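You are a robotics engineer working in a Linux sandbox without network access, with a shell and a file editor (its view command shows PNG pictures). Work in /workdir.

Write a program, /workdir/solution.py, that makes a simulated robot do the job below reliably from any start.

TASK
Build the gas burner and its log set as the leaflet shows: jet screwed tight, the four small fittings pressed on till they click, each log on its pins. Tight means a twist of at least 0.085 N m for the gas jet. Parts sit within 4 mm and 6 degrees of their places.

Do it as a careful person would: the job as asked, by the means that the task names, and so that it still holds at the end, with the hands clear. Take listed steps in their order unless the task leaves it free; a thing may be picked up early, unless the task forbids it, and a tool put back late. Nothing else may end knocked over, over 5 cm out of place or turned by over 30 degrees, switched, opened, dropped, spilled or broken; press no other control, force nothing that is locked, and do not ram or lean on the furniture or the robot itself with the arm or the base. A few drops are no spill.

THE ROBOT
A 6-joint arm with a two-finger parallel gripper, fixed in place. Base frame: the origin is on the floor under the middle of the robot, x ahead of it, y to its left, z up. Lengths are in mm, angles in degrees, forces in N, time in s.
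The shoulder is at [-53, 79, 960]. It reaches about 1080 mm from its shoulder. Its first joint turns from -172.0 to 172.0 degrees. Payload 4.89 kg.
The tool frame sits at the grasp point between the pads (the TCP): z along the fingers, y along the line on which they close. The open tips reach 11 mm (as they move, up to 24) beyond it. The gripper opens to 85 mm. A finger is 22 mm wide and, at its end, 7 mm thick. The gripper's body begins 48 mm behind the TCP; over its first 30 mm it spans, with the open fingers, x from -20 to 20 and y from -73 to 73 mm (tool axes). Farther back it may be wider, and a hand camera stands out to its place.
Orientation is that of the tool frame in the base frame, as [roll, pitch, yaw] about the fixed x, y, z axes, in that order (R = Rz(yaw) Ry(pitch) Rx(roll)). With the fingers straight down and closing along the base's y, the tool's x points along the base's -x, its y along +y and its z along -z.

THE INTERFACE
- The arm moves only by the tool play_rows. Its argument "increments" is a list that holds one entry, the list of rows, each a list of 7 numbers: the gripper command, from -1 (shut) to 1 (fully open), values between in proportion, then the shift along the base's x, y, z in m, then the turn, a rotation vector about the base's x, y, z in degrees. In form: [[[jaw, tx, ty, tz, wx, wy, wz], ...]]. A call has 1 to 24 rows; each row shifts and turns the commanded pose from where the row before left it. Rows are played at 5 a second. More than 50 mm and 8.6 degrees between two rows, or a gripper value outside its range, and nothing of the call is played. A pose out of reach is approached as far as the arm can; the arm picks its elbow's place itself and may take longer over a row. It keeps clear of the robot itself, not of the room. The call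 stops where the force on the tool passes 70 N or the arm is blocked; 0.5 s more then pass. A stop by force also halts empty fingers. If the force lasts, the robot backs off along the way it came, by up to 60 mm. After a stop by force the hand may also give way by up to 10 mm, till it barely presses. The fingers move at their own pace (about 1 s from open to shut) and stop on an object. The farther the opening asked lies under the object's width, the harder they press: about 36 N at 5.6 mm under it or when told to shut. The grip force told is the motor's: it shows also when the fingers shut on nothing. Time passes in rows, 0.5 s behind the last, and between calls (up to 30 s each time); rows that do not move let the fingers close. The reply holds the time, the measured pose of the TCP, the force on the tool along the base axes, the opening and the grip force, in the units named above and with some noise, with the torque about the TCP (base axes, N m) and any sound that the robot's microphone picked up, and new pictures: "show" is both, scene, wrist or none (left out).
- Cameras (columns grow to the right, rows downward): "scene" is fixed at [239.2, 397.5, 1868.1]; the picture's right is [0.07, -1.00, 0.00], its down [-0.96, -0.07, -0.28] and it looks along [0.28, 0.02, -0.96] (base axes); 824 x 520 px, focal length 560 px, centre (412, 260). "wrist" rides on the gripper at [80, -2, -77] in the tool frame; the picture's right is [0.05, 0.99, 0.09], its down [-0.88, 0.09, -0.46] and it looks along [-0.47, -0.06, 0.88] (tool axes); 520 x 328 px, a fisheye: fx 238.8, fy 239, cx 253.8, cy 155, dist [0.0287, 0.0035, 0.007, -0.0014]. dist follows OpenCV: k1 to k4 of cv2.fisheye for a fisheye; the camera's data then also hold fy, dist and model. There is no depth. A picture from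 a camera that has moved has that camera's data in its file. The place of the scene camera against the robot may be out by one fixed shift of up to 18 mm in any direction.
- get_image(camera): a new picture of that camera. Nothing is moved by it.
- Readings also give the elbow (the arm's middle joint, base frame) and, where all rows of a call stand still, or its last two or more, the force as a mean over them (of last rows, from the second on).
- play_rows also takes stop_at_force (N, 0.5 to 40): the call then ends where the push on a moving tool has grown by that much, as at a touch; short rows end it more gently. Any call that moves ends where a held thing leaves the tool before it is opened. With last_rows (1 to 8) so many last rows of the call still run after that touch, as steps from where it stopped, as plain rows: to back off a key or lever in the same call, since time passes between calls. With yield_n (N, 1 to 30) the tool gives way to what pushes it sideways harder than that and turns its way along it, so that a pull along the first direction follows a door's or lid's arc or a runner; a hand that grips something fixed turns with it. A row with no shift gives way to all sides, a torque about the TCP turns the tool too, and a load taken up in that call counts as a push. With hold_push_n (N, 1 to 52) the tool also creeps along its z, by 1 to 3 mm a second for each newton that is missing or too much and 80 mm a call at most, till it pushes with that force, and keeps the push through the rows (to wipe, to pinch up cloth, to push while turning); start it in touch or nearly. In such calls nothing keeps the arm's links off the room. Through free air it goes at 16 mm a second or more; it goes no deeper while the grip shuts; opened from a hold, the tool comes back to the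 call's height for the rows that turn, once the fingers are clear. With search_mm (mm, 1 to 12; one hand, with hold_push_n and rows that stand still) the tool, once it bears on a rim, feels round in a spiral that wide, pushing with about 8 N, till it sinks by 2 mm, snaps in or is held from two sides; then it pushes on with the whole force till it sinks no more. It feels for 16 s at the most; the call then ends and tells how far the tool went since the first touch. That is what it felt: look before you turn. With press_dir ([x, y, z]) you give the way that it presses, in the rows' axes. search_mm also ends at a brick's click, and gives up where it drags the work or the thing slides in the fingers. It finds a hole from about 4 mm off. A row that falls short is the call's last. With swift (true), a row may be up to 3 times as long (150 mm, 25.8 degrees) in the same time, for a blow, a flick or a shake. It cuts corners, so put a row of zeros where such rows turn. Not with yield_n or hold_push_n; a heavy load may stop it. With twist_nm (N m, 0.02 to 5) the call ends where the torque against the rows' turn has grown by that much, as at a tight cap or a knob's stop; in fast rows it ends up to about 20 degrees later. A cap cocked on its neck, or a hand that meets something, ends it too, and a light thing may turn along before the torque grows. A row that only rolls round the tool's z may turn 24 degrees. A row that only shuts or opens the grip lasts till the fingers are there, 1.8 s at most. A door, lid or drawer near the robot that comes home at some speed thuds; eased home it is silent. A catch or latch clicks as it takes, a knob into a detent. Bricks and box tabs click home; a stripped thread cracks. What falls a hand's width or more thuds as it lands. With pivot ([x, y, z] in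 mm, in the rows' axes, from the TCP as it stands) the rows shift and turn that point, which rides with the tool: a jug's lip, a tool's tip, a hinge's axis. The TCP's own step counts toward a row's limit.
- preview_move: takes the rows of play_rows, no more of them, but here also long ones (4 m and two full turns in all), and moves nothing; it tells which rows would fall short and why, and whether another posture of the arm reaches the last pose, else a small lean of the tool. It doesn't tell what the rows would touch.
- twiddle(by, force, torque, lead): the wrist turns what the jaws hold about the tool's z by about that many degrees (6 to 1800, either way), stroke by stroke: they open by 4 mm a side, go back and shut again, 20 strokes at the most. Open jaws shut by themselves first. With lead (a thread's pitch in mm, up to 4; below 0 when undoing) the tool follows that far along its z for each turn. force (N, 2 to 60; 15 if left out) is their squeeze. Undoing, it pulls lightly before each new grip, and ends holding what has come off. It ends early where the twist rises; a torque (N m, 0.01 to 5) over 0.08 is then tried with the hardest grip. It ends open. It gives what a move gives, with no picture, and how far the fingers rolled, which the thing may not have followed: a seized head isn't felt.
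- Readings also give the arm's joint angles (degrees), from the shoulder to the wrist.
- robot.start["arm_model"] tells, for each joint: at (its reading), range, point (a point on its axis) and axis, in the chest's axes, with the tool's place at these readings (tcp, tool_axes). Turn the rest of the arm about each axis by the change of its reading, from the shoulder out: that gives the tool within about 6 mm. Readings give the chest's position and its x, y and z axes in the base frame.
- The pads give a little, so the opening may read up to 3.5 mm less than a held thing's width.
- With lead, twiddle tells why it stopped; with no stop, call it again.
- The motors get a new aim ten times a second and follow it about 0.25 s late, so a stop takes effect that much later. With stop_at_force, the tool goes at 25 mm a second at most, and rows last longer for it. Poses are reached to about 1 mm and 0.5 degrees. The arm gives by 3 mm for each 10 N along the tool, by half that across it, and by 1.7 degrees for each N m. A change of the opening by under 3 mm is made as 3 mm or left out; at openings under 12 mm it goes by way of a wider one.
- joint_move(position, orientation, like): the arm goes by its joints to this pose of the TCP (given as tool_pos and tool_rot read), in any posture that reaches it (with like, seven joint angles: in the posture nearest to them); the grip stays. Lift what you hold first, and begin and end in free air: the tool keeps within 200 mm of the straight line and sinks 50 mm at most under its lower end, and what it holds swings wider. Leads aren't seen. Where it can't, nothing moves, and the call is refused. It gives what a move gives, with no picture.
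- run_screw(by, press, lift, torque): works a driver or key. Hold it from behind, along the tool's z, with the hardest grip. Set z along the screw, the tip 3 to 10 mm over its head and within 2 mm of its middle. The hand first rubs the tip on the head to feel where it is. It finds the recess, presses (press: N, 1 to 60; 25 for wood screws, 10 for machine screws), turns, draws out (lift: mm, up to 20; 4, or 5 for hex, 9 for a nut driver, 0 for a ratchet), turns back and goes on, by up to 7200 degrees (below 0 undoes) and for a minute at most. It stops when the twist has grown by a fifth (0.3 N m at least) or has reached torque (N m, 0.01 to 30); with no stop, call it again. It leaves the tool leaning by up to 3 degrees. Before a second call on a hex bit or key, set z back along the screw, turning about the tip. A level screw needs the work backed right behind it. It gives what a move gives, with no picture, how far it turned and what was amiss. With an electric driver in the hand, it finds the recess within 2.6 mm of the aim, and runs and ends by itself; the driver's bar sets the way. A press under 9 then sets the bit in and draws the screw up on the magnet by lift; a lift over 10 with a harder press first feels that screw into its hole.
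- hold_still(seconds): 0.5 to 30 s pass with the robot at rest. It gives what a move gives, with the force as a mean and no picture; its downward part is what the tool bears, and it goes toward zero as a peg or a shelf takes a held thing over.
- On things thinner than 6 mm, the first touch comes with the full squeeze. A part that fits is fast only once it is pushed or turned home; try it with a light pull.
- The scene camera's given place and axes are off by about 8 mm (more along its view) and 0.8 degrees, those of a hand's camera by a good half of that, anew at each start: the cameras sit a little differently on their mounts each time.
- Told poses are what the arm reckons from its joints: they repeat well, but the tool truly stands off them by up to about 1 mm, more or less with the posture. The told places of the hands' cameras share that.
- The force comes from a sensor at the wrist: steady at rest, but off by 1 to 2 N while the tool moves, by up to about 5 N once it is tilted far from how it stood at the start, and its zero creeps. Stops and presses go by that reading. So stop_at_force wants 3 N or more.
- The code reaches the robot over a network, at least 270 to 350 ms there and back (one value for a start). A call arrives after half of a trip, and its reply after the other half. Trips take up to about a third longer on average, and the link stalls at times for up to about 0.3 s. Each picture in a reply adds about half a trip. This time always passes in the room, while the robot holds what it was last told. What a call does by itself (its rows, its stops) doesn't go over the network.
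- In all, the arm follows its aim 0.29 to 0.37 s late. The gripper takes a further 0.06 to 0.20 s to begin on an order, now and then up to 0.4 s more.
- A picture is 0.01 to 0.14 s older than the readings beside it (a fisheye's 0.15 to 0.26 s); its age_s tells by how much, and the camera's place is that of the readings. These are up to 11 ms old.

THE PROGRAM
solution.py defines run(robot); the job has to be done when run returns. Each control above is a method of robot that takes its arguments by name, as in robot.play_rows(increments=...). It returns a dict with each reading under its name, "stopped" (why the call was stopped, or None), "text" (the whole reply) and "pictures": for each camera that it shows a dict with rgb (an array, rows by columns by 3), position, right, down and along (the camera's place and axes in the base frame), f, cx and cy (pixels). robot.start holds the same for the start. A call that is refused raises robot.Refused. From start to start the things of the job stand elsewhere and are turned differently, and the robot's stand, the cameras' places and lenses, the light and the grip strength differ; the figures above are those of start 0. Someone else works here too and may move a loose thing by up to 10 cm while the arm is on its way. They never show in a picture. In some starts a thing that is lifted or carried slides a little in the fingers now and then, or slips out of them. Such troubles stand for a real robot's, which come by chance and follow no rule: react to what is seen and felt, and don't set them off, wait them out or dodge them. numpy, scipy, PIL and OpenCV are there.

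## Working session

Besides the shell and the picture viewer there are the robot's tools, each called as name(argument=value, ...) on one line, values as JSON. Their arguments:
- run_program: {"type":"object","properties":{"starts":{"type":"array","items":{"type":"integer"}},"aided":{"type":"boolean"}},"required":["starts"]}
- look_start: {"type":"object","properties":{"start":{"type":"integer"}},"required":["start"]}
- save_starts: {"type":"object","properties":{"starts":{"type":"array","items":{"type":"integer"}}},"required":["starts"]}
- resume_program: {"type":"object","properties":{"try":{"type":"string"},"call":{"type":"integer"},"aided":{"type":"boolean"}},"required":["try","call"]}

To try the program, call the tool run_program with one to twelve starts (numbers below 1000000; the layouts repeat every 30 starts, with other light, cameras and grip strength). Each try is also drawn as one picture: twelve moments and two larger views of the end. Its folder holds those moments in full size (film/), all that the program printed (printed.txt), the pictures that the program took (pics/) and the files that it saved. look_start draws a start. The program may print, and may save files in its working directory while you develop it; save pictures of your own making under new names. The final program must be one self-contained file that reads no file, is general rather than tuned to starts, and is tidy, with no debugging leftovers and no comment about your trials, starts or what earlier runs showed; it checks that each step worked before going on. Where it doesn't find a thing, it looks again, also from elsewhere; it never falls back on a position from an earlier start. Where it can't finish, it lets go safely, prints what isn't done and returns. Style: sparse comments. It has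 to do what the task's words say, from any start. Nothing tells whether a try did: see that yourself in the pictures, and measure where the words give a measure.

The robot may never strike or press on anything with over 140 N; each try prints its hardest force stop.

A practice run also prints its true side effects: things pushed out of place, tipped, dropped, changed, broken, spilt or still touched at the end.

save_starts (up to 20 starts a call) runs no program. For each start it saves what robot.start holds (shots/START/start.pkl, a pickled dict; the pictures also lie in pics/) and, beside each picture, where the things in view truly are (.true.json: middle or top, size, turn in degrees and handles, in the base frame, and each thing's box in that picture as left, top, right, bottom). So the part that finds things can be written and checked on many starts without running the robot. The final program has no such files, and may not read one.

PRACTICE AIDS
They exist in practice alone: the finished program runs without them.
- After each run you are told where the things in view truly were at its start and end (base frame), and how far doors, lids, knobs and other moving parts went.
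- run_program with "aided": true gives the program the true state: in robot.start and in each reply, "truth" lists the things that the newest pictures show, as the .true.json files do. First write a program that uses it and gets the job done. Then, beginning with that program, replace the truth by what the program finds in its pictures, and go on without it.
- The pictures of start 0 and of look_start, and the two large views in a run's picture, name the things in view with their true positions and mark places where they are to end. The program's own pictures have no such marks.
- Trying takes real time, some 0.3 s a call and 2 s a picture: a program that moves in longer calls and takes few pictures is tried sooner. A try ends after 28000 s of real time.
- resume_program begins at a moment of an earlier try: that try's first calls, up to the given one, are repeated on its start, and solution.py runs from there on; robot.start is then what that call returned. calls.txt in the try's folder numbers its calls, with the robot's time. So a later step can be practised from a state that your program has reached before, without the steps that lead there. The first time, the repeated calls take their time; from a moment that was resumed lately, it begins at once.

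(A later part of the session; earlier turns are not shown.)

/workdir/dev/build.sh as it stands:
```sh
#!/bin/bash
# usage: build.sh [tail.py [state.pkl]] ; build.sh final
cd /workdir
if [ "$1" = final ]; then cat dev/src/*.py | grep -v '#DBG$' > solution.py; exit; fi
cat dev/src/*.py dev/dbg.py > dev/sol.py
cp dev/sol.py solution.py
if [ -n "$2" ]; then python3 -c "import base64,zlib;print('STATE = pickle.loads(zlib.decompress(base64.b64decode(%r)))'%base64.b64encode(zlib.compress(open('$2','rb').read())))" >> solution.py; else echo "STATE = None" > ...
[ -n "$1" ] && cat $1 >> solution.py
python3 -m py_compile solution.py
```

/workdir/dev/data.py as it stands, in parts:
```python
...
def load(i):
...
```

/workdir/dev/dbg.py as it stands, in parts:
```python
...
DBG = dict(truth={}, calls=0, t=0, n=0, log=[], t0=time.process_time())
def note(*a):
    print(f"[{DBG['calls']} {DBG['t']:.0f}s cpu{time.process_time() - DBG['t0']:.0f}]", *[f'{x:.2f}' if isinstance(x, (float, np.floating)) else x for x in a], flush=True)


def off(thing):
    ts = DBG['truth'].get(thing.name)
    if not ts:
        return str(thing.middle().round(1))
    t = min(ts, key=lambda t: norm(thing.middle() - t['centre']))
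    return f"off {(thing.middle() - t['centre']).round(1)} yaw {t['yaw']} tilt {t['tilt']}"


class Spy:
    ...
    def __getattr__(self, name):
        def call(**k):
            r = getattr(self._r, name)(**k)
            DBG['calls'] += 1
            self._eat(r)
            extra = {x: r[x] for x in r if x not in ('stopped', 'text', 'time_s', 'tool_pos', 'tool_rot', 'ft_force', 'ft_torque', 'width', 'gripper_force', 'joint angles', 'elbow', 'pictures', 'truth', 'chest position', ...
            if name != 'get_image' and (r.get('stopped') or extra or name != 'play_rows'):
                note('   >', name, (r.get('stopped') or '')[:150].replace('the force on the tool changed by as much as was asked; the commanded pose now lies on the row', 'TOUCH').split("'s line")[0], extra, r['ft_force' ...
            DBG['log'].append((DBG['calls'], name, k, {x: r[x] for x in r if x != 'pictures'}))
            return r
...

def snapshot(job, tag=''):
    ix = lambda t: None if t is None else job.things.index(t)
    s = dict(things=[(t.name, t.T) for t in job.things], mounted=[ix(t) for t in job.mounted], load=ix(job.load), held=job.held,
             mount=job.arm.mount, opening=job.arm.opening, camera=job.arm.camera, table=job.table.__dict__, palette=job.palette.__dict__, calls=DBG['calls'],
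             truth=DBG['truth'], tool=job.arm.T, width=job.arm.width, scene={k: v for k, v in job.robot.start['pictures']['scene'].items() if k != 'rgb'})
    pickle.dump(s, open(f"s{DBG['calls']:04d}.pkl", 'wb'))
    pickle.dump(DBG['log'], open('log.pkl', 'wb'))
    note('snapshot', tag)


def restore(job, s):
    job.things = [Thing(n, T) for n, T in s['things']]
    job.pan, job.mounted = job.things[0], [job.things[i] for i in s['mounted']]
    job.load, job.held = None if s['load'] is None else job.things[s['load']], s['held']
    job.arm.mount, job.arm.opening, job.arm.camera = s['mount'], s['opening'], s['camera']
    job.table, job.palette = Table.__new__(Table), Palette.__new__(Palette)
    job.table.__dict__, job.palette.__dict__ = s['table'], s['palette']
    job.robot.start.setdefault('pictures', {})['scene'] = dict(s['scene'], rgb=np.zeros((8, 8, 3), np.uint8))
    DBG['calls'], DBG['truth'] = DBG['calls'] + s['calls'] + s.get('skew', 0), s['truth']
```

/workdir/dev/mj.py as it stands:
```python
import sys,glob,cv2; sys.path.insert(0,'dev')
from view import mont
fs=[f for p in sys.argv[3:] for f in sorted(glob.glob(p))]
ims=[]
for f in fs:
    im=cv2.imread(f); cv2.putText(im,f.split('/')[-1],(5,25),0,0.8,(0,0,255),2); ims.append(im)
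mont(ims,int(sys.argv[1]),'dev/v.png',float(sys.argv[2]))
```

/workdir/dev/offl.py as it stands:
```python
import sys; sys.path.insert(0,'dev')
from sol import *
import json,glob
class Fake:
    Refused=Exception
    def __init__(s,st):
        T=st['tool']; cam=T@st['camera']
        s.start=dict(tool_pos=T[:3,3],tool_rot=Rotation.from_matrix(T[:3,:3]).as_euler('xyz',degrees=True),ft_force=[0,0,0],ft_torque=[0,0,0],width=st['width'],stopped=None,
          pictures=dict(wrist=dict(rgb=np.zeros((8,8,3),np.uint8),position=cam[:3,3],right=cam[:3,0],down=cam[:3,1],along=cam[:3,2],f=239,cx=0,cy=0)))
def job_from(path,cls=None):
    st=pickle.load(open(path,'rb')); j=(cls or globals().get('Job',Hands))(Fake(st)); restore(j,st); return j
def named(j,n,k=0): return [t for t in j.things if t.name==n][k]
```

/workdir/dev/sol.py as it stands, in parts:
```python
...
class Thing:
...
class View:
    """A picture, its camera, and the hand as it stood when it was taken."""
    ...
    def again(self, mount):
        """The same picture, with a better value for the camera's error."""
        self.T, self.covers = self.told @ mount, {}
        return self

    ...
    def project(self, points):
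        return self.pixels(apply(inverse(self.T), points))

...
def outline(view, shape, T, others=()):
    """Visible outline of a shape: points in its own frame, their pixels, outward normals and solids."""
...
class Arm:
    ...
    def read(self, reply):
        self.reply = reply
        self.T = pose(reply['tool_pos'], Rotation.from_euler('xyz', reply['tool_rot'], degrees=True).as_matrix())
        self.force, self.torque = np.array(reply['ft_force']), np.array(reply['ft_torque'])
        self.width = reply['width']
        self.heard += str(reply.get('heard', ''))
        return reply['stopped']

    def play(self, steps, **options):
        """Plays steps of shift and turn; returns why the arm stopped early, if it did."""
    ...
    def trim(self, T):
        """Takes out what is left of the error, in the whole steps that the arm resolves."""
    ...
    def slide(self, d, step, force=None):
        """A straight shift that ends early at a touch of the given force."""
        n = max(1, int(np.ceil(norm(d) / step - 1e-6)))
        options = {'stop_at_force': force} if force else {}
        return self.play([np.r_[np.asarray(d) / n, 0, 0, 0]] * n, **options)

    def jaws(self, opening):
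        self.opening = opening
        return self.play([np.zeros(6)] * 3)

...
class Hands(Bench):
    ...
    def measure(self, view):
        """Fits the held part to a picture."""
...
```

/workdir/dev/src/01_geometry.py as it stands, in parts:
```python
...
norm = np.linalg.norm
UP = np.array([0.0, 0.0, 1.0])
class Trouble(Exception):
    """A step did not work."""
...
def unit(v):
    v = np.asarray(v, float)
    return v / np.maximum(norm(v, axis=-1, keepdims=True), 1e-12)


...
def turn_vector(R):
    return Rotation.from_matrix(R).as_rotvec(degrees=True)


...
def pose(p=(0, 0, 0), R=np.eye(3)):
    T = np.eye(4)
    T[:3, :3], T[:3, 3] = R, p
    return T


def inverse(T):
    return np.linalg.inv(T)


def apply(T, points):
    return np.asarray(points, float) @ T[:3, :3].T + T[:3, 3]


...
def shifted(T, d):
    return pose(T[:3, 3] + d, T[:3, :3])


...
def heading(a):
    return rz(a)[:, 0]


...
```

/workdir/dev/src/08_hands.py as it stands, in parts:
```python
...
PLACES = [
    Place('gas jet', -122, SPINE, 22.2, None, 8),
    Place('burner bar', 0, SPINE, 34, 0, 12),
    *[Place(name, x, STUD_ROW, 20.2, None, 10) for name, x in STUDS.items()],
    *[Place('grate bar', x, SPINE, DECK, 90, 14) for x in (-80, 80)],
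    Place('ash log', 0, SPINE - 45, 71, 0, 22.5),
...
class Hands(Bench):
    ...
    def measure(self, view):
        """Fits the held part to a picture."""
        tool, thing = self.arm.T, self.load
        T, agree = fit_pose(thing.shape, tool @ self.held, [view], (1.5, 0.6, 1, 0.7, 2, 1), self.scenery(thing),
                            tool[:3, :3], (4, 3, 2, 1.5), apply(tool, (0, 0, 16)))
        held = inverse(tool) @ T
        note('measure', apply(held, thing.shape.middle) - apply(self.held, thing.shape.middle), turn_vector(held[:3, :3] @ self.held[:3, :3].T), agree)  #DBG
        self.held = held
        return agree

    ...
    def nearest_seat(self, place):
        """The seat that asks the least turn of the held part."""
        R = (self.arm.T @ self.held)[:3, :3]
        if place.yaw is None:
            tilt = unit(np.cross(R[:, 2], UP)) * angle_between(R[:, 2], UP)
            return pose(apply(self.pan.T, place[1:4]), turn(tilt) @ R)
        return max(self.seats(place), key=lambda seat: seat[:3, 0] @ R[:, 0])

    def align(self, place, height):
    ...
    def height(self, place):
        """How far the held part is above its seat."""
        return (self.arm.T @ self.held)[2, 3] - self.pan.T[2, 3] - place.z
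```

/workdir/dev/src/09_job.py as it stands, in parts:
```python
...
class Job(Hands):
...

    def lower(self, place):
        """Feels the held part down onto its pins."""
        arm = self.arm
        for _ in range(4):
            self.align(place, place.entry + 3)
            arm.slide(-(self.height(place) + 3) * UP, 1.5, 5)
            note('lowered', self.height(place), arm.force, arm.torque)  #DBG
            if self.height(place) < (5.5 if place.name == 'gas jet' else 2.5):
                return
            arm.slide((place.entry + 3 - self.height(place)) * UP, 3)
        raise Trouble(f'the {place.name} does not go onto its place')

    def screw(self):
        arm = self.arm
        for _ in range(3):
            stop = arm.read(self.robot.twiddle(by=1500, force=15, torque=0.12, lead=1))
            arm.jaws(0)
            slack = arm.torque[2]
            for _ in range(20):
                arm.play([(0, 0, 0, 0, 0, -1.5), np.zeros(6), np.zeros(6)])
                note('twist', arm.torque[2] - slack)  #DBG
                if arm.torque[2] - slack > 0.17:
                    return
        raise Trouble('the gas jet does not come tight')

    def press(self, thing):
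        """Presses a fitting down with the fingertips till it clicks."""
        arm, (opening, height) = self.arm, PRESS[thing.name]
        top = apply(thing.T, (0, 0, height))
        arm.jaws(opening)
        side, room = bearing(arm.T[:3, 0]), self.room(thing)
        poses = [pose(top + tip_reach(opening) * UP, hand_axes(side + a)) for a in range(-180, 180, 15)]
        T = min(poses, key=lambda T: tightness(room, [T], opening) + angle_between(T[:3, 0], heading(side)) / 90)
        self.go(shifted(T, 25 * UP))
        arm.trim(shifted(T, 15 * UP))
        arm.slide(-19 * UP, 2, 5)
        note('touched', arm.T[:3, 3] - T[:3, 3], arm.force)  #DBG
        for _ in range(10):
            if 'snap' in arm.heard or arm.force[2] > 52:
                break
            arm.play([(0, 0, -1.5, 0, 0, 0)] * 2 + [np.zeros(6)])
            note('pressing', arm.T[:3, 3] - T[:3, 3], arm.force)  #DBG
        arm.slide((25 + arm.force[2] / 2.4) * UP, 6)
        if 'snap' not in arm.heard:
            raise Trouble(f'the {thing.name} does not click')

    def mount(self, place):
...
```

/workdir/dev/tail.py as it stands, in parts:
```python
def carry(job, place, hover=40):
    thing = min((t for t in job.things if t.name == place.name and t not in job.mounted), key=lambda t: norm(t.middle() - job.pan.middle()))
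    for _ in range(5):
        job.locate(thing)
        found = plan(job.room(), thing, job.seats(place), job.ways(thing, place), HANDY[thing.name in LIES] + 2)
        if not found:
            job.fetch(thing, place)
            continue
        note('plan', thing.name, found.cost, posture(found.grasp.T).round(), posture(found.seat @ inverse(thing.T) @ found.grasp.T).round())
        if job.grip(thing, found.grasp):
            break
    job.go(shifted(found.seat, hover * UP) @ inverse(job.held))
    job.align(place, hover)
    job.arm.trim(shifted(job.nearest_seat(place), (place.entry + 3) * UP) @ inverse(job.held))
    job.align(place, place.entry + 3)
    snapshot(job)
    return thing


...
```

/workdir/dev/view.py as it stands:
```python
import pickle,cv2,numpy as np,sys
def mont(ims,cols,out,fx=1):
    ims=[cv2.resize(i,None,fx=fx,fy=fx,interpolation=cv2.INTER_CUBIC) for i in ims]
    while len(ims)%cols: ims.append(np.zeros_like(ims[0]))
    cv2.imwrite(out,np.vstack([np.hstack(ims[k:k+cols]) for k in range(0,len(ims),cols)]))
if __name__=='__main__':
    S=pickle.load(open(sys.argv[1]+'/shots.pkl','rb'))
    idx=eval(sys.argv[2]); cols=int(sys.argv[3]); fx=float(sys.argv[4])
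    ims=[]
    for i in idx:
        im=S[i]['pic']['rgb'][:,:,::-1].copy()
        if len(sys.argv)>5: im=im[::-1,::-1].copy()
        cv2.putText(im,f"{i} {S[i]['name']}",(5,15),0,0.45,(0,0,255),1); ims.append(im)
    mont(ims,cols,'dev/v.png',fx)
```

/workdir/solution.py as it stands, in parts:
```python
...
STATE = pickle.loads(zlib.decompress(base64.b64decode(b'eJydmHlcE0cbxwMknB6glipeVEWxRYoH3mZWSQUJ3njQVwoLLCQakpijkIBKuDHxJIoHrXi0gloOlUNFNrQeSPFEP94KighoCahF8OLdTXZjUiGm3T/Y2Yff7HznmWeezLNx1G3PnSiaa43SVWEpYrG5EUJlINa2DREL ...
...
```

```bash
cd /workdir; grep -v TOUCH runs/025_start0/printed.txt | cut -c1-260
```

```text
[260 612s cpu0] register [-0.16 -0.05  0.1 ] [-0.   -0.   -0.04] 0.87
[260 612s cpu0] measure [-0.3  -0.3   0.11] [-0.07  0.01 -0.29] 0.85
[261 614s cpu0] aligned 0.79 [0.31 0.08 0.55] [0.02 0.03 0.  ]
[263 619s cpu0]   touch -0.23
[263 619s cpu0] hint (0, 0, 0) h -0.23 moved [0.4 0.4] [0. 0. 0.] f [0.2 0.  1.2] dt 3.50
[267 627s cpu0] yield (0, 0, 0) h -0.29 moved [0.3 0.2] [0.1  0.01 0.  ] f [-0.4  0.1  3.4] dt 3.00
[270 634s cpu0]   touch -0.23
[270 634s cpu0] search (0, 0, 0) h -0.23 moved [ 0.1 -0.1] [0. 0. 0.] f [-0.8 -0.3  1.4] dt 3.40
[273 638s cpu0] measure [-0.11 -0.08  0.11] [ 0.   -0.29 -0.03] 0.87
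[276 644s cpu0]   touch 7.32
[277 645s cpu0]      [ 0.  -0.  -1.5] 5.92 [-0.6  0.2 -0.4] [0.02 0.06 0.07]
[278 647s cpu0]      [-0.   0.  -1.5] 4.32 [-3.3 -0.5  1.8] [0.01 0.1  0.11]
[279 649s cpu0]      [-1.  -0.  -1.5] 2.82 [ 0.   0.2 -0.2] [0.02 0.05 0.06]
[280 650s cpu0]      [ 0.   0.  -1.5] 1.12 [-0.3  0.5  0.1] [-0.05  0.01  0.04]
[280 650s cpu0] hint (1, 0, 0) h 1.12 moved [-0.7 -0.1] [0. 0. 0.] f [-0.3  0.5  0.1] dt 8.50
[285 660s cpu0] yield (1, 0, 0) h -0.71 moved [-0.8  0. ] [0.19 0.09 0.18] f [-4.4 -1.   5.1] dt 3.10
[290 668s cpu0]   touch 6.42
[291 687s cpu0]    > play_rows  {'the tool went since the first touch': [-1.4, -1.1, -0.6]} [-5.2, 12.1, 8.0] 16.60
[291 687s cpu0] search (1, 0, 0) h -0.86 moved [-1.9 -1.3] [ 1.8   0.08 -3.26] f [-4.5 13.1  6.4] dt 20.70
[294 691s cpu0] measure [-0.23 -0.09 -0.41] [ 0.01  1.97 -0.01] 0.48
[297 696s cpu0]   touch 9.20
[298 698s cpu0]      [-0.  -0.  -1.5] 9.27 [-0.6 -0.1  2.8] [0.06 0.01 0.  ]
[299 700s cpu0]      [-0.  -0.  -1.5] 9.24 [-1.6 -0.3  8.9] [0.13 0.02 0.01]
[300 701s cpu0]      [-1. -0. -0.] 9.24 [1.3 0.7 8.4] [ 0.11 -0.03 -0.03]
[301 703s cpu0]      [ 1.  0. -0.] 9.24 [-1.4  0.2  8.7] [0.14 0.02 0.  ]
[302 704s cpu0]      [-1.  0. -0.] 9.24 [1.3 0.8 8.3] [ 0.11 -0.04 -0.03]
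[303 706s cpu0]      [ 1.  1. -0.] 9.10 [-1.1 -2.3  8.4] [0.09 0.06 0.05]
[304 707s cpu0]      [-0. -1. -0.] 9.04 [-1.4 -0.2  9. ] [0.13 0.04 0.03]
[305 709s cpu0]      [-1. -0. -0.] 9.04 [1.2 0.6 8.3] [ 0.12 -0.03 -0.02]
[306 711s cpu0]      [ 1.  0. -0.] 9.04 [-1.4 -0.1  9. ] [0.12 0.03 0.  ]
[307 712s cpu0]      [-1. -0. -0.] 9.04 [1.3 0.5 8.2] [ 0.14 -0.02 -0.02]
[307 712s cpu0] hint (-1, 1, 0) h 9.04 moved [-0.4  0.1] [ 0.43 -0.19 -0.01] f [1.3 0.5 8.2] dt 17.90
[313 721s cpu0] yield (-1, 1, 0) h 9.20 moved [-0.1 -0.1] [0.3  0.04 0.1 ] f [-0.1 -0.5  1.1] dt 2.00
[319 730s cpu0]   touch 9.14
[320 738s cpu0]    > play_rows stopped in row 3: it sank and bears again, or is held from two sides; the commanded pose is now the measured one {'the tool went since the first touch': [0.8, -2.2, -9.9], 'stopped in row 3': 'it sank and bears again, or is held 
[320 738s cpu0] search (-1, 1, 0) h -0.51 moved [ 0.6 -2.2] [0.99 0.15 0.2 ] f [-0.1  0.4  1.6] dt 9.90
[324 743s cpu0] measure [0.89 0.33 0.38] [ 0.08 -2.72  0.34] 0.94
[327 749s cpu0]   touch 8.58
[328 750s cpu0]      [ 0.   0.  -1.5] 8.48 [-0.6  0.1  6.5] [0.11 0.04 0.06]
[328 750s cpu0] hint (0, -2, 0) h 8.48 moved [0.  0.1] [ 0.01 -0.06  0.12] f [-0.6  0.1  6.5] dt 3.80
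[333 760s cpu0] yield (0, -2, 0) h -0.02 moved [0.6 0.8] [ 0.41 -0.07  0.05] f [0.3 0.2 2.2] dt 3.40
[338 770s cpu0]   touch -0.05
[338 770s cpu0] search (0, -2, 0) h -0.05 moved [0.  0.2] [0. 0. 0.] f [0.  0.9 0.7] dt 3.40
[342 774s cpu1] measure [-0.61 -0.08 -0.33] [0.13 2.04 0.27] 0.74
[345 780s cpu1]   touch 7.38
[346 782s cpu1]      [ 0.  -0.  -1.5] 7.55 [2.2 0.1 3. ] [ 0.04 -0.04 -0.05]
[347 784s cpu1]      [ 1.   0.  -1.5] 4.18 [ 0.5  0.2 -0.3] [ 0.01 -0.02 -0.04]
[348 785s cpu1]      [ 0.   0.  -1.5] 2.58 [ 0.2 -0.3  0. ] [ 0.03  0.01 -0.02]
[349 787s cpu1]      [ 0.  -0.  -1.5] 1.48 [ 0.6 -0.6  0.2] [0.01 0.04 0.03]
[349 787s cpu1] hint (-2, -1, 0) h 1.48 moved [ 1.2 -0.3] [0. 0. 0.] f [ 0.6 -0.6  0.2] dt 8.80
[354 795s cpu1] yield (-2, -1, 0) h 8.18 moved [0.1 0.1] [0. 0. 0.] f [-0.1 -0.2  0.8] dt 2.20
[359 804s cpu1]   touch 8.48
[360 808s cpu1]    > play_rows stopped in row 3: it sank and bears again, or is held from two sides; the commanded pose is now the measured one {'the tool went since the first touch': [1.2, -1.3, -8.9], 'stopped in row 3': 'it sank and bears again, or is held 
[360 808s cpu1] search (-2, -1, 0) h -0.20 moved [ 1.4 -1.3] [ 1.22 -0.08 -0.51] f [-0.2  0.7  2.4] dt 7.10
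[363 812s cpu1] measure [ 0.34 -0.2   0.25] [ 0.04 -0.03 -0.05] 0.83
```

```bash
cd /workdir; python3 - <<'E'
p='dev/dbg.py'; s=open(p).read()
s=s.replace("""            extra = {x: r[x] for x in r if x not in (""","""            if r.get('pictures', {}).get('wrist'): DBG['picture'] = r['pictures']['wrist']
            extra = {x: r[x] for x in r if not x.startswith('stopped in') and x not in (""")
s=s.replace("""def snapshot(job, tag=''):
    ix""","""def keep(job, tag):
    pickle.dump(dict(state(job), picture=DBG['picture']), open(f"k{DBG['calls']:04d}_{tag}.pkl", 'wb'))


def snapshot(job, tag=''):
    pickle.dump(state(job), open(f"s{DBG['calls']:04d}.pkl", 'wb'))
    pickle.dump(DBG['log'], open('log.pkl', 'wb'))
    note('snapshot', tag)


def state(job):
    ix""")
s=s.replace("    s = dict(things=","    return dict(things=")
s=s.replace("""    pickle.dump(s, open(f"s{DBG['calls']:04d}.pkl", 'wb'))
    pickle.dump(DBG['log'], open('log.pkl', 'wb'))
    note('snapshot', tag)


def restore(job, s):
    job.things = [Thing(n, T) for n, T in s['things']]
""","""

def ortho(T):
    if T is None: return None
    U, _, V = np.linalg.svd(T[:3, :3])
    return pose(T[:3, 3], U @ V)


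def restore(job, s):
    job.things = [Thing(n, ortho(T)) for n, T in s['things']]
""")
s=s.replace("job.things[s['load']], s['held']","job.things[s['load']], ortho(s['held'])")
open(p,'w').write(s)

p='dev/src/08_hands.py'; s=open(p).read()
s=s.replace("""        tool, thing = self.arm.T, self.load
        T, agree""","""        tool, thing = self.arm.T, self.load
        keep(self, 'measure')  #DBG
        T, agree""")
s=s.replace("turn_vector(held[:3, :3] @ self.held[:3, :3].T), agree)  #DBG","turn_vector(held[:3, :3] @ self.held[:3, :3].T), agree, off(Thing(thing.name, T)))  #DBG")
open(p,'w').write(s)

p='dev/src/09_job.py'; s=open(p).read()
a=s.index("    def lower(self"); b=s.index("    def screw(self")
s=s[:a]+'''    def ease(self, place):
        """Lowers the held part, giving way to the pins' chamfers; tells whether it went on."""
        arm, still = self.arm, [np.zeros(6)] * 2
        arm.play(still)
        force, torque = arm.force, arm.torque
        arm.slide(-(self.height(place) + 3) * UP, 1.5, 4)
        for _ in range(place.entry // 1.5 if False else 16):
            push, wrench = arm.force - force, (arm.torque - torque)[2]
            note('ease', self.height(place), push, arm.torque - torque)  #DBG
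            if self.height(place) < (5 if place.name == 'gas jet' else 2):
                break
            aside = np.round(unit(push[:2])) * (norm(push[:2]) > max(1.2, 0.35 * push[2]))
            veer = 0.5 * np.sign(wrench) * (place.yaw is not None and abs(wrench) > 0.1)
            step = np.r_[aside, -1.5 * (push[2] < 5), 0, 0, veer]
            if not step.any():
                break
            arm.play([step] + still)
        arm.slide(max(0, (arm.force - force)[2] / 2.5 - 0.5) * UP, 3)
        return self.height(place) < max(5.5, place.entry - 7)

    def lower(self, place):
        """Feels the held part onto its pins."""
        arm = self.arm
        for k in range(9):
            if k % 3 < 2:
                self.align(place, place.entry + 3)
            miss = 1.8 * heading(137 * k) * (k > 1)
            arm.trim(shifted(self.nearest_seat(place), miss + (place.entry + 3) * UP) @ inverse(self.held))
            if self.ease(place):
                return
            arm.slide((place.entry + 3 - self.height(place)) * UP, 3)
        raise Trouble(f'the {place.name} does not go onto its place')

'''+s[b:]
s=s.replace("place.entry // 1.5 if False else 16","16")
s=s.replace("""        arm.slide((25 + arm.force[2] / 2.4) * UP, 6)
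""","""        for _ in range(5):
            if arm.force[2] > 6:
                arm.play([(0, 0, (arm.force[2] - 3) / 3, 0, 0, 0), np.zeros(6)])
        arm.jaws(16)
        arm.slide(25 * UP, 6)
""")
open(p,'w').write(s)
E
cat > dev/e1.py <<'E'
def run(robot):
    job = Job(Spy(robot)); arm = job.arm
    restore(job, STATE)
    try:
        for place in PLACES[7:]:
            job.mount(place)
    finally:
        snapshot(job)
E
dev/build.sh dev/e1.py runs/024_start0/s0379.pkl; sed -n '379p' runs/024_start0/calls.txt
```

```text
379 846.2 s get_image
```

resume_program(try="024_start0", call=379, aided=true)

```text
start 0: the program crashed; ended at 1069 s after 139 calls; force stops 0; side effects: set log front is still touched; picture: runs/026_start0/film.png
truly, at the start (base frame, mm): burner bar middle [358.0, 583.0, 753.0], turned 38.0 degrees; grate bar middle [644.0, 172.0, 777.0], turned -55.0 degrees; grate bar middle [684.0, 84.0, 777.0], turned 147.0 degrees; oak log middle [347.0, 880.0, 763.0], turned 57.0 degrees; ash log middle [300.0, 670.0, 763.0], turned -119.0 degrees; birch log middle [758.0, 82.0, 750.0], turned -135.0 degrees; charred log middle [733.0, 479.0, 750.0], turned 140.0 degrees; birch log middle [863.0, 312.0, 750.0], turned -46.0 degrees; gas jet middle [510.0, 183.0, 748.0], turned 144.0 degrees; pilot hood middle [882.0, 36.0, 747.0], turned 69.0 degrees; spark electrode middle [790.0, 294.0, 747.0], turned -168.0 degrees; flame sensor middle [486.0, 270.0, 745.0], turned -173.0 degrees; igniter button middle [564.0, 219.0, 749.0], turned -146.0 degrees; wooden rest middle [341.0, 561.0, 742.0], turned -49.0 degrees; burner pan middle [541.0, 431.0, 763.0], turned -52.0 degrees
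truly, at the end (base frame, mm): burner bar middle [552.0, 444.0, 783.0], turned -52.0 degrees; grate bar middle [529.0, 469.0, 795.0], turned 129.0 degrees; grate bar middle [604.0, 379.0, 793.0], turned -52.0 degrees; oak log middle [347.0, 880.0, 763.0], turned 57.0 degrees; ash log middle [520.0, 413.0, 859.0], turned -52.0 degrees; birch log middle [758.0, 82.0, 750.0], turned -135.0 degrees; charred log middle [733.0, 479.0, 750.0], turned 140.0 degrees; birch log middle [863.0, 312.0, 750.0], turned -46.0 degrees; pilot hood middle [420.0, 445.0, 776.0], turned 143.0 degrees; spark electrode middle [509.0, 269.0, 746.0], turned -172.0 degrees; flame sensor middle [478.0, 300.0, 745.0], turned -58.0 degrees; igniter button middle [540.0, 291.0, 769.0], turned -100.0 degrees; burner pan middle [541.0, 431.0, 763.0], turned -52.0 degrees; wooden rest middle [341.0, 561.0, 742.0], turned -49.0 degrees; leaflet middle [828.0, 665.0, 871.0], turned -56.0 degrees
 0.02 -0.09] [-0.07  0.18  0.18] 0.46 off [ 0.3 -0.4  0.9] yaw -52.0 tilt 1
[484 1021s cpu5] aligned 1.70 [-0.49  0.31 -0.32] [ 0.17 -0.22 -0.11]
[485 1021s cpu5] register [-0.19 -0.16 -0.19] [-0.  0. -0.] 0.56
[485 1021s cpu5] measure [0.16 0.34 0.22] [0.25 0.08 0.02] 0.46 off [ 0.3 -0.6  0.1] yaw -52.0 tilt 1
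[488 1026s cpu5] aligned 0.61 [-0.38  0.23  0.15] [-0.33 -0.04 -0.12]
[493 1033s cpu5]    > play_rows stopped in row 5: TOUCH {} [-0.1, 0.2, -0.8] 40.00
[493 1033s cpu5] ease 22.74 [0.4 0.5 1.2] [-0.14  0.    0.01]
[494 1035s cpu5] ease 22.33 [-0.5  0.3  4.4] [-0.26 -0.19 -0.01]
[495 1036s cpu5] ease 21.92 [-1.1  0.8  5.6] [-0.36 -0.22 -0.04]
[498 1039s cpu5] register [0.01 0.35 0.01] [-0.    0.   -0.01] 0.52
[498 1039s cpu5] measure [-0.37 -0.23 -0.12] [-0.18  0.48  0.14] 0.44 off [ 0.5 -0.1  0.6] yaw -52.0 tilt 0
[499 1041s cpu5] aligned 2.51 [ 0.06  0.22 -0.01] [ 0.    0.06 -0.25]
[500 1041s cpu5] register [ 0.19 -0.07  0.06] [-0.  0. -0.] 0.57
[500 1041s cpu5] measure [ 0.    0.   -0.05] [-0.01 -0.34 -0.04] 0.49 off [-0.1 -0.2  0.5] yaw -52.0 tilt 1
[500 1041s cpu5] aligned 0.30 [-0.12  0.27 -0.04] [ 0.27  0.28 -0.21]
[503 1046s cpu5]    > play_rows stopped in row 5: TOUCH {} [-0.5, 0.7, -2.0] 40.00
[503 1046s cpu5] ease 22.86 [0.2 0.5 0.2] [-0.05 -0.02  0.02]
[504 1048s cpu5] ease 22.64 [-0.2 -0.2  3.2] [-0.13 -0.16  0.01]
[505 1050s cpu5] ease 22.23 [-0.6  0.   6.2] [-0.27 -0.21 -0.04]
[511 1058s cpu5]    > play_rows stopped in row 6: TOUCH {} [-0.8, 0.0, -2.1] 40.00
[511 1058s cpu5] ease 21.75 [-0.5 -0.1 -0.1] [-0.01 -0.06  0.01]
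[512 1060s cpu5] ease 19.88 [-2.7 -0.9  0.2] [-0.07  0.02 -0.19]
[513 1061s cpu5] ease 19.07 [-0.7 -0.9  2.1] [ 0.04  0.02 -0.07]
[514 1063s cpu5] ease 18.88 [-0.5 -1.3  3.7] [0.04 0.04 0.04]
[515 1064s cpu5] ease 18.38 [-0.1 -2.7  7.1] [0.02 0.1  0.05]
[516 1066s cpu5] ease 17.37 [ 0.2 -0.9  5.2] [0.01 0.04 0.04]
[518 1069s cpu5] snapshot 
Traceback (most recent call last):
  File "solution.py", line 1542, in run
    job.mount(place)
    ~~~~~~~~~^^^^^^^
  File "solution.py", line 1429, in mount
    self.lower(place)
    ~~~~~~~~~~^^^^^^^
  File "solution.py", line 1381, in lower
    raise Trouble(f'the {place.name} does not go onto its place')
<run_path>.Trouble: the ash log does not go onto its place
```

```bash
cd /workdir; grep -v TOUCH runs/026_start0/printed.txt | cut -c1-200
```

```text
[381 851s cpu1] spot grate bar 1.04 off [-0.1  0.2  0. ] yaw 147.0 tilt 0
[381 851s cpu1] plan grate bar 1.08 [ -5. 515. 806.   0.  90. 119.] [ 23. 549. 821.  -0.  90. -15.]
[385 861s cpu1] last look 0.76 [ 0.25 -0.11  0.01] off [0.1 0.1 0. ] yaw 147.0 tilt 0
[388 868s cpu1] gripped 17.90 [-1.7 -0.3  0. ] [-0.22  0.32  0.12]
[389 870s cpu1] lifted 17.90 [-0.3 -0.5 -3.2] [ 0.05 -0.02 -0.02]
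[392 877s cpu1] register [-0.11  0.34  0.41] [0.   0.   0.03] 0.42
[392 877s cpu1] measure [0.52 0.11 0.52] [-0.07 -0.9   0.08] 0.54 off [-0.4 -0.1  3. ] yaw -52.0 tilt 0
[393 879s cpu1] aligned 1.17 [-0.16 -0.47 -0.37] [ 0.22 -0.1  -0.  ]
[396 884s cpu1] snapshot 
[397 884s cpu1] register [-0.06  0.04  0.09] [ 0.    0.   -0.02] 0.39
[397 884s cpu1] measure [0.14 0.02 1.55] [-0.08  0.64 -0.05] 0.50 off [-1.2 -0.3  1.4] yaw -52.0 tilt 0
[398 886s cpu1] aligned 1.74 [-0.53 -0.2   0.39] [-0.11 -0.05  0.07]
[399 886s cpu1] register [-0.    0.07  0.14] [ 0.    0.   -0.02] 0.38
[399 886s cpu2] measure [-0.4  -0.02  0.85] [-0.33 -0.04 -0.18] 0.56 off [-0.9 -0.   0.7] yaw -52.0 tilt 0
[399 886s cpu2] aligned 0.64 [-0.09 -0.18 -0.6 ] [0.18 0.12 0.27]
[401 892s cpu2] ease 0.64 [ 0.2 -0.9  0.2] [0.12 0.02 0.01]
[406 899s cpu2] register [ 0.17 -0.1  -0.15] [0.   0.   0.07] 0.54
[406 899s cpu2] check grate bar [-0.55  0.42 -0.22] [-0.1  -0.17 -0.11] 0.64 off [-0.5  0.   0.1] yaw -52.0 tilt 0
[406 899s cpu2] snapshot 
[408 904s cpu2] spot ash log 0.45 off [-2.4 -4.6 -0.1] yaw -119.0 tilt 0
[408 904s cpu2] plan ash log 0.00 [ 59. 594. 765.   0.  90.  -2.] [ 30. 504. 836.  -0.  90. -98.]
[411 911s cpu2] last look 0.46 [0.54 2.05 0.  ] off [-1.8 -2.5 -0.1] yaw -119.0 tilt 0
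[417 921s cpu2] gripped 40.00 [-0.4 -0.3  0.1] [-0.07 -0.37 -0.12]
[418 923s cpu2] lifted 40.00 [ 0.2 -0.4 -2.2] [0.05 0.05 0.  ]
[421 930s cpu3] register [0.   0.02 0.04] [ 0.    0.   -0.14] 0.57
[421 930s cpu3] measure [-2.52 -0.21 -0.06] [-0.32  0.55  0.05] 0.43 off [-0.2 -0.2  0. ] yaw -52.0 tilt 0
[424 935s cpu3] aligned 2.45 [0.2  0.26 0.25] [-0.15  0.15 -0.16]
[425 935s cpu3] register [ 0.26 -0.01 -0.02] [ 0.    0.   -0.06] 0.57
[425 935s cpu3] measure [-0.11 -0.07  0.13] [-0.07 -0.03 -0.11] 0.42 off [0.  0.  0.6] yaw -52.0 tilt 1
[425 935s cpu3] aligned 0.42 [-0.04  0.39  0.14] [-0.17  0.22  0.01]
[426 938s cpu3] snapshot 
[427 938s cpu3] register [-0.06 -0.09  0.11] [-0.    0.    0.03] 0.58
[427 938s cpu3] measure [-0.01  0.22 -0.13] [ 0.19  0.03 -0.09] 0.42 off [-0.2 -0.1 -0.1] yaw -52.0 tilt 1
[427 938s cpu3] aligned 0.54 [-0.17  0.36  0.36] [-0.08  0.05  0.07]
[429 942s cpu3] ease 18.97 [-0.6 -0.3  2. ] [ 0.03 -0.1   0.01]
[430 944s cpu3] ease 18.87 [-1.1 -1.4  4.9] [ 0.05 -0.08  0.02]
[431 946s cpu3] ease 18.47 [-0.5 -0.8  6.5] [ 0.08 -0.1   0.1 ]
[434 948s cpu3] register [-0.38 -0.12 -0.5 ] [ 0.   -0.   -0.04] 0.59
[434 948s cpu3] measure [0.11 0.14 0.23] [ 0.03 -0.15 -0.02] 0.40 off [-0.1 -0.7  0.6] yaw -52.0 tilt 1
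[435 950s cpu4] aligned 1.40 [ 0.08 -0.2  -0.17] [-0.    0.19  0.13]
[437 954s cpu4] ease 19.14 [ 0.3 -0.3  1.8] [0.04 0.02 0.03]
[438 956s cpu4] ease 19.24 [ 0.1 -1.9  4.7] [0.02 0.06 0.09]
[439 957s cpu4] ease 18.44 [ 0.5 -1.6  5.7] [0.04 0.07 0.05]
[444 965s cpu4] ease 19.24 [-0.1  0.2  0.7] [ 0.04 -0.1   0.05]
[445 966s cpu4] ease 19.14 [-0.4 -0.3  4.2] [ 0.03 -0.06  0.  ]
[446 968s cpu4] ease 18.94 [-1.1 -1.   7.3] [ 0.04 -0.02  0.08]
[449 971s cpu4] register [0.06 0.13 0.08] [ 0.   -0.   -0.02] 0.61
[449 971s cpu4] measure [-0.24 -0.04 -0.25] [0.01 0.06 0.13] 0.42 off [-0.2 -0.3 -0. ] yaw -52.0 tilt 1
[450 973s cpu4] aligned 1.95 [-0.09 -0.03 -0.4 ] [-0.05  0.16  0.01]
[451 973s cpu4] register [-0.03 -0.06  0.06] [ 0.   -0.    0.01] 0.61
[451 973s cpu4] measure [ 0.06  0.04 -0.04] [ 0.   -0.03 -0.09] 0.42 off [-0.4 -0.5  0.8] yaw -52.0 tilt 1
[451 973s cpu4] aligned 0.43 [-0.04 -0.03 -0.42] [-0.02  0.17  0.1 ]
[454 979s cpu4] ease 19.39 [ 0.3 -0.7  2.2] [ 0.06  0.06 -0.01]
[455 980s cpu4] ease 19.19 [-0.4 -1.8  4.5] [0.09 0.13 0.05]
[456 982s cpu4] ease 18.49 [ 0.  -2.4  6.2] [0.1  0.12 0.04]
[457 983s cpu4] ease 17.89 [ 0.3 -0.6  4.6] [0.03 0.12 0.03]
[458 985s cpu4] ease 17.59 [-0.2 -1.7  5.5] [0.05 0.13 0.03]
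[461 988s cpu4] register [0.31 0.19 0.17] [ 0.   -0.    0.04] 0.60
[461 988s cpu4] measure [ 0.1  -0.06 -0.31] [-0.09 -0.01 -0.15] 0.41 off [-0.4  0.3  0. ] yaw -52.0 tilt 0
[464 993s cpu4] aligned 2.04 [-0.25 -0.44 -0.19] [-0.01  0.17  0.21]
[465 993s cpu4] register [ 0.12 -0.09 -0.01] [ 0.   -0.   -0.01] 0.61
[465 993s cpu4] measure [-0.01 -0.2   0.35] [-0.12  0.01  0.03] 0.44 off [-0.1 -0.6 -0.1] yaw -52.0 tilt 0
[465 993s cpu4] aligned 0.61 [-0.21 -0.22 -0.53] [-0.09  0.25  0.19]
[468 998s cpu4] ease 23.37 [0.2 0.5 0.9] [-0.1   0.03  0.  ]
[469 1000s cpu4] ease 22.95 [0.2 0.5 3.5] [-0.21 -0.08  0.  ]
[470 1001s cpu4] ease 22.24 [-0.4  1.3  5.6] [-0.36 -0.15 -0.02]
[475 1008s cpu5] ease 21.26 [-0.1 -0.1 -0.2] [ 0.01 -0.02  0.  ]
[476 1010s cpu5] ease 19.36 [ 0.  -0.1  0.7] [ 0.   -0.03  0.  ]
[477 1012s cpu5] ease 19.17 [-0.9 -1.   4.3] [0.01 0.02 0.03]
[478 1013s cpu5] ease 18.97 [-0.9 -1.2  6.5] [0.01 0.07 0.03]
[481 1016s cpu5] register [-0.12 -0.2   0.29] [-0.    0.    0.01] 0.56
[481 1016s cpu5] measure [ 0.07  0.02 -0.09] [-0.07  0.18  0.18] 0.46 off [ 0.3 -0.4  0.9] yaw -52.0 tilt 1
[484 1021s cpu5] aligned 1.70 [-0.49  0.31 -0.32] [ 0.17 -0.22 -0.11]
[485 1021s cpu5] register [-0.19 -0.16 -0.19] [-0.  0. -0.] 0.56
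[485 1021s cpu5] measure [0.16 0.34 0.22] [0.25 0.08 0.02] 0.46 off [ 0.3 -0.6  0.1] yaw -52.0 tilt 1
[488 1026s cpu5] aligned 0.61 [-0.38  0.23  0.15] [-0.33 -0.04 -0.12]
[493 1033s cpu5] ease 22.74 [0.4 0.5 1.2] [-0.14  0.    0.01]
[494 1035s cpu5] ease 22.33 [-0.5  0.3  4.4] [-0.26 -0.19 -0.01]
[495 1036s cpu5] ease 21.92 [-1.1  0.8  5.6] [-0.36 -0.22 -0.04]
[498 1039s cpu5] register [0.01 0.35 0.01] [-0.    0.   -0.01] 0.52
[498 1039s cpu5] measure [-0.37 -0.23 -0.12] [-0.18  0.48  0.14] 0.44 off [ 0.5 -0.1  0.6] yaw -52.0 tilt 0
[499 1041s cpu5] aligned 2.51 [ 0.06  0.22 -0.01] [ 0.    0.06 -0.25]
[500 1041s cpu5] register [ 0.19 -0.07  0.06] [-0.  0. -0.] 0.57
[500 1041s cpu5] measure [ 0.    0.   -0.05] [-0.01 -0.34 -0.04] 0.49 off [-0.1 -0.2  0.5] yaw -52.0 tilt 1
[500 1041s cpu5] aligned 0.30 [-0.12  0.27 -0.04] [ 0.27  0.28 -0.21]
[503 1046s cpu5] ease 22.86 [0.2 0.5 0.2] [-0.05 -0.02  0.02]
[504 1048s cpu5] ease 22.64 [-0.2 -0.2  3.2] [-0.13 -0.16  0.01]
[505 1050s cpu5] ease 22.23 [-0.6  0.   6.2] [-0.27 -0.21 -0.04]
[511 1058s cpu5] ease 21.75 [-0.5 -0.1 -0.1] [-0.01 -0.06  0.01]
[512 1060s cpu5] ease 19.88 [-2.7 -0.9  0.2] [-0.07  0.02 -0.19]
[513 1061s cpu5] ease 19.07 [-0.7 -0.9  2.1] [ 0.04  0.02 -0.07]
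[514 1063s cpu5] ease 18.88 [-0.5 -1.3  3.7] [0.04 0.04 0.04]
[515 1064s cpu5] ease 18.38 [-0.1 -2.7  7.1] [0.02 0.1  0.05]
[516 1066s cpu5] ease 17.37 [ 0.2 -0.9  5.2] [0.01 0.04 0.04]
[518 1069s cpu5] snapshot 
Traceback (most recent call last):
  File "solution.py", line 1542, in run
    job.mount(place)
    ~~~~~~~~~^^^^^^^
  File "solution.py", line 1429, in mount
    self.lower(place)
    ~~~~~~~~~~^^^^^^^
  File "solution.py", line 1381, in lower
    raise Trouble(f'the {place.name} does not go onto its place')
<run_path>.Trouble: the ash log does not go onto its place
```

```bash
cd /workdir; ls runs/026_start0 | head -60 | tr '\n' ' '; python3 dev/mj.py 2 0.7 runs/026_start0/d0392_align.jpg runs/026_start0/d0411_last.jpg runs/026_start0/d0421_align.jpg runs/026_start0/d0427_align.jpg; python3 - <<'E'
import pickle,numpy as np
L=pickle.load(open('runs/026_start0/log.pkl','rb'))
for n,name,k,r in L:
    if name=='get_image' and n<430: print(n,[(x['name'][:5],x['centre'],x['yaw'],x['tilt']) for x in r.get('truth',[]) if x['name'] in('grate bar','flame sensor')])
E
```

```text
calls.txt d0385_last.jpg d0392_align.jpg d0397_align.jpg d0399_align.jpg d0406_check.jpg d0411_last.jpg d0421_align.jpg d0425_align.jpg d0427_align.jpg d0434_align.jpg d0449_align.jpg d0451_align.jpg d0461_align.jpg d0465_align.jpg d0481_align.jpg d0485_align.jpg d0498_align.jpg d0500_align.jpg film film.png k0392_measure.pkl k0397_measure.pkl k0399_measure.pkl k0421_measure.pkl k0425_measure.pkl k0427_measure.pkl k0434_measure.pkl k0449_measure.pkl k0451_measure.pkl k0461_measure.pkl k0465_measure.pkl k0481_measure.pkl k0485_measure.pkl k0498_measure.pkl k0500_measure.pkl log.pkl pics printed.txt s0396.pkl s0406.pkl s0426.pkl s0518.pkl solution.py 381 [('grate', [538.0, 471.0, 795.0], 128.0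, 36), ('grate', [684.0, 84.0, 777.0], 147.0, 0), ('flame', [478.0, 300.0, 745.0], -58.0, 100)]
385 [('grate', [538.0, 471.0, 795.0], 128.0, 36), ('grate', [684.0, 84.0, 777.0], 147.0, 0), ('flame', [478.0, 300.0, 745.0], -58.0, 100)]
392 [('grate', [538.0, 471.0, 795.0], 128.0, 36), ('grate', [604.0, 379.0, 831.0], -52.0, 0), ('flame', [478.0, 300.0, 745.0], -58.0, 100)]
397 [('grate', [538.0, 471.0, 795.0], 128.0, 36), ('grate', [604.0, 379.0, 807.0], -52.0, 0), ('flame', [478.0, 300.0, 745.0], -58.0, 100)]
399 [('grate', [538.0, 471.0, 795.0], 128.0, 36), ('grate', [604.0, 379.0, 809.0], -52.0, 0), ('flame', [478.0, 300.0, 745.0], -58.0, 100)]
406 [('grate', [538.0, 471.0, 795.0], 128.0, 36), ('grate', [604.0, 379.0, 793.0], -52.0, 0), ('flame', [478.0, 300.0, 745.0], -58.0, 100)]
408 [('grate', [538.0, 471.0, 795.0], 128.0, 36), ('grate', [604.0, 379.0, 793.0], -52.0, 0), ('flame', [478.0, 300.0, 745.0], -58.0, 100)]
411 [('grate', [538.0, 471.0, 795.0], 128.0, 36), ('grate', [604.0, 379.0, 793.0], -52.0, 0)]
421 [('grate', [538.0, 471.0, 795.0], 128.0, 36), ('grate', [604.0, 379.0, 793.0], -52.0, 0), ('flame', [478.0, 300.0, 745.0], -58.0, 100)]
425 [('grate', [538.0, 471.0, 795.0], 128.0, 36), ('grate', [604.0, 379.0, 793.0], -52.0, 0), ('flame', [478.0, 300.0, 745.0], -58.0, 100)]
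427 [('grate', [538.0, 471.0, 795.0], 128.0, 36), ('grate', [604.0, 379.0, 793.0], -52.0, 0), ('flame', [478.0, 300.0, 745.0], -58.0, 100)]
```

View /workdir/dev/v.png

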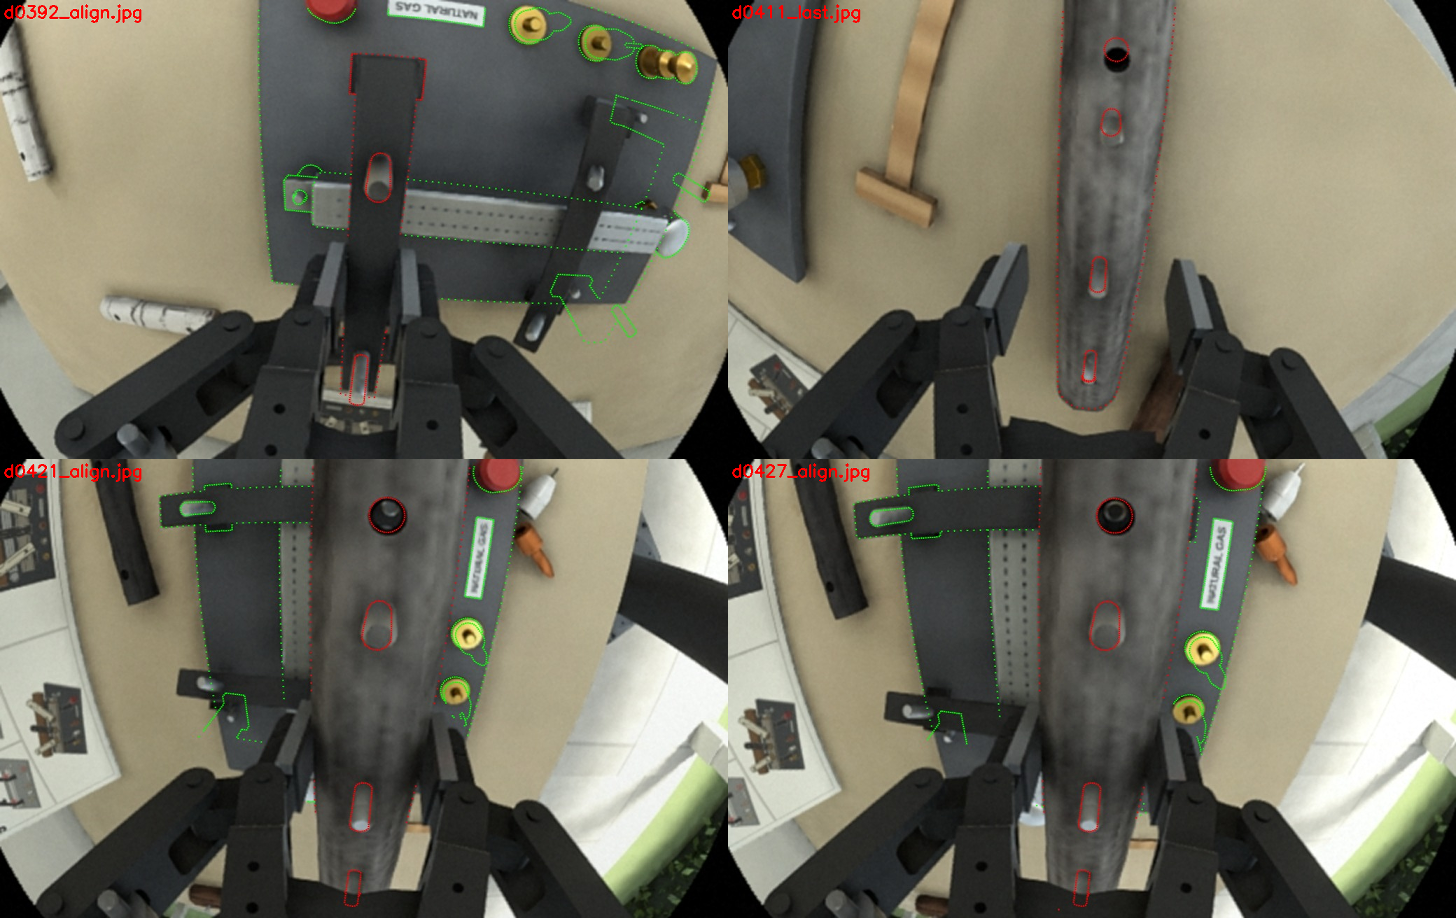

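```bash
cd /workdir; cat > dev/t.py <<'E'
from offl import *
def kview(f):
    st=pickle.load(open(f,'rb')); j=job_from(f); v=View(st['picture'],j.arm.T,j.arm.width).again(j.arm.mount); return j,v,st
def crop(v,items,c,r=30,fx=7,gain=1.6):
    c=np.int32(np.round(c)); im=np.clip(v.rgb[:,:,::-1]*gain,0,255).astype(np.uint8)
    im=cv2.copyMakeBorder(im,r,r,r,r,0)[c[1]:c[1]+2*r,c[0]:c[0]+2*r]; im=cv2.resize(im,None,fx=fx,fy=fx,interpolation=cv2.INTER_CUBIC)
    for sh,T in items:
        for u in (outline(v,sh,T)[1]-c+r+.5)*fx-.5: cv2.circle(im,(int(u[0]),int(u[1])),1,(0,0,255),-1)
    return im
if __name__=='__main__':
  rows=[]
  for f,pts in (('k0427',[(80,0,34),(58,0,42),(0,0,42)]),('k0399',[(45,0,66),(-45,0,66),(76,0,50)])):
    j,v,st=kview(f'runs/026_start0/{f}_measure.pkl'); j.measure(v); T=j.arm.T@j.held
    s=np.sign(T[:3,0]@j.arm.T[:3,0])
    rows.append(np.hstack([crop(v,[(j.load.shape,T)],v.project(apply(T,(s*p[0],p[1],p[2])))) for p in pts]))
  cv2.imwrite('dev/v.png',np.vstack(rows))
E
sed -i "s/^def keep(job, tag):/def keep(job, tag):\n    if 'picture' not in DBG: return/" dev/dbg.py; dev/build.sh; python3 dev/t.py; cp dev/t.py dev/kv.py
```

```text
[427 0s cpu0] measure [-0.01  0.22 -0.13] [ 0.19  0.03 -0.09] 0.42 off [-0.2 -0.1 -0.1] yaw -52.0 tilt 1
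[826 0s cpu0] measure [-0.4  -0.02  0.85] [-0.33 -0.04 -0.18] 0.56 off [-0.9 -0.   0.7] yaw -52.0 tilt 0
```

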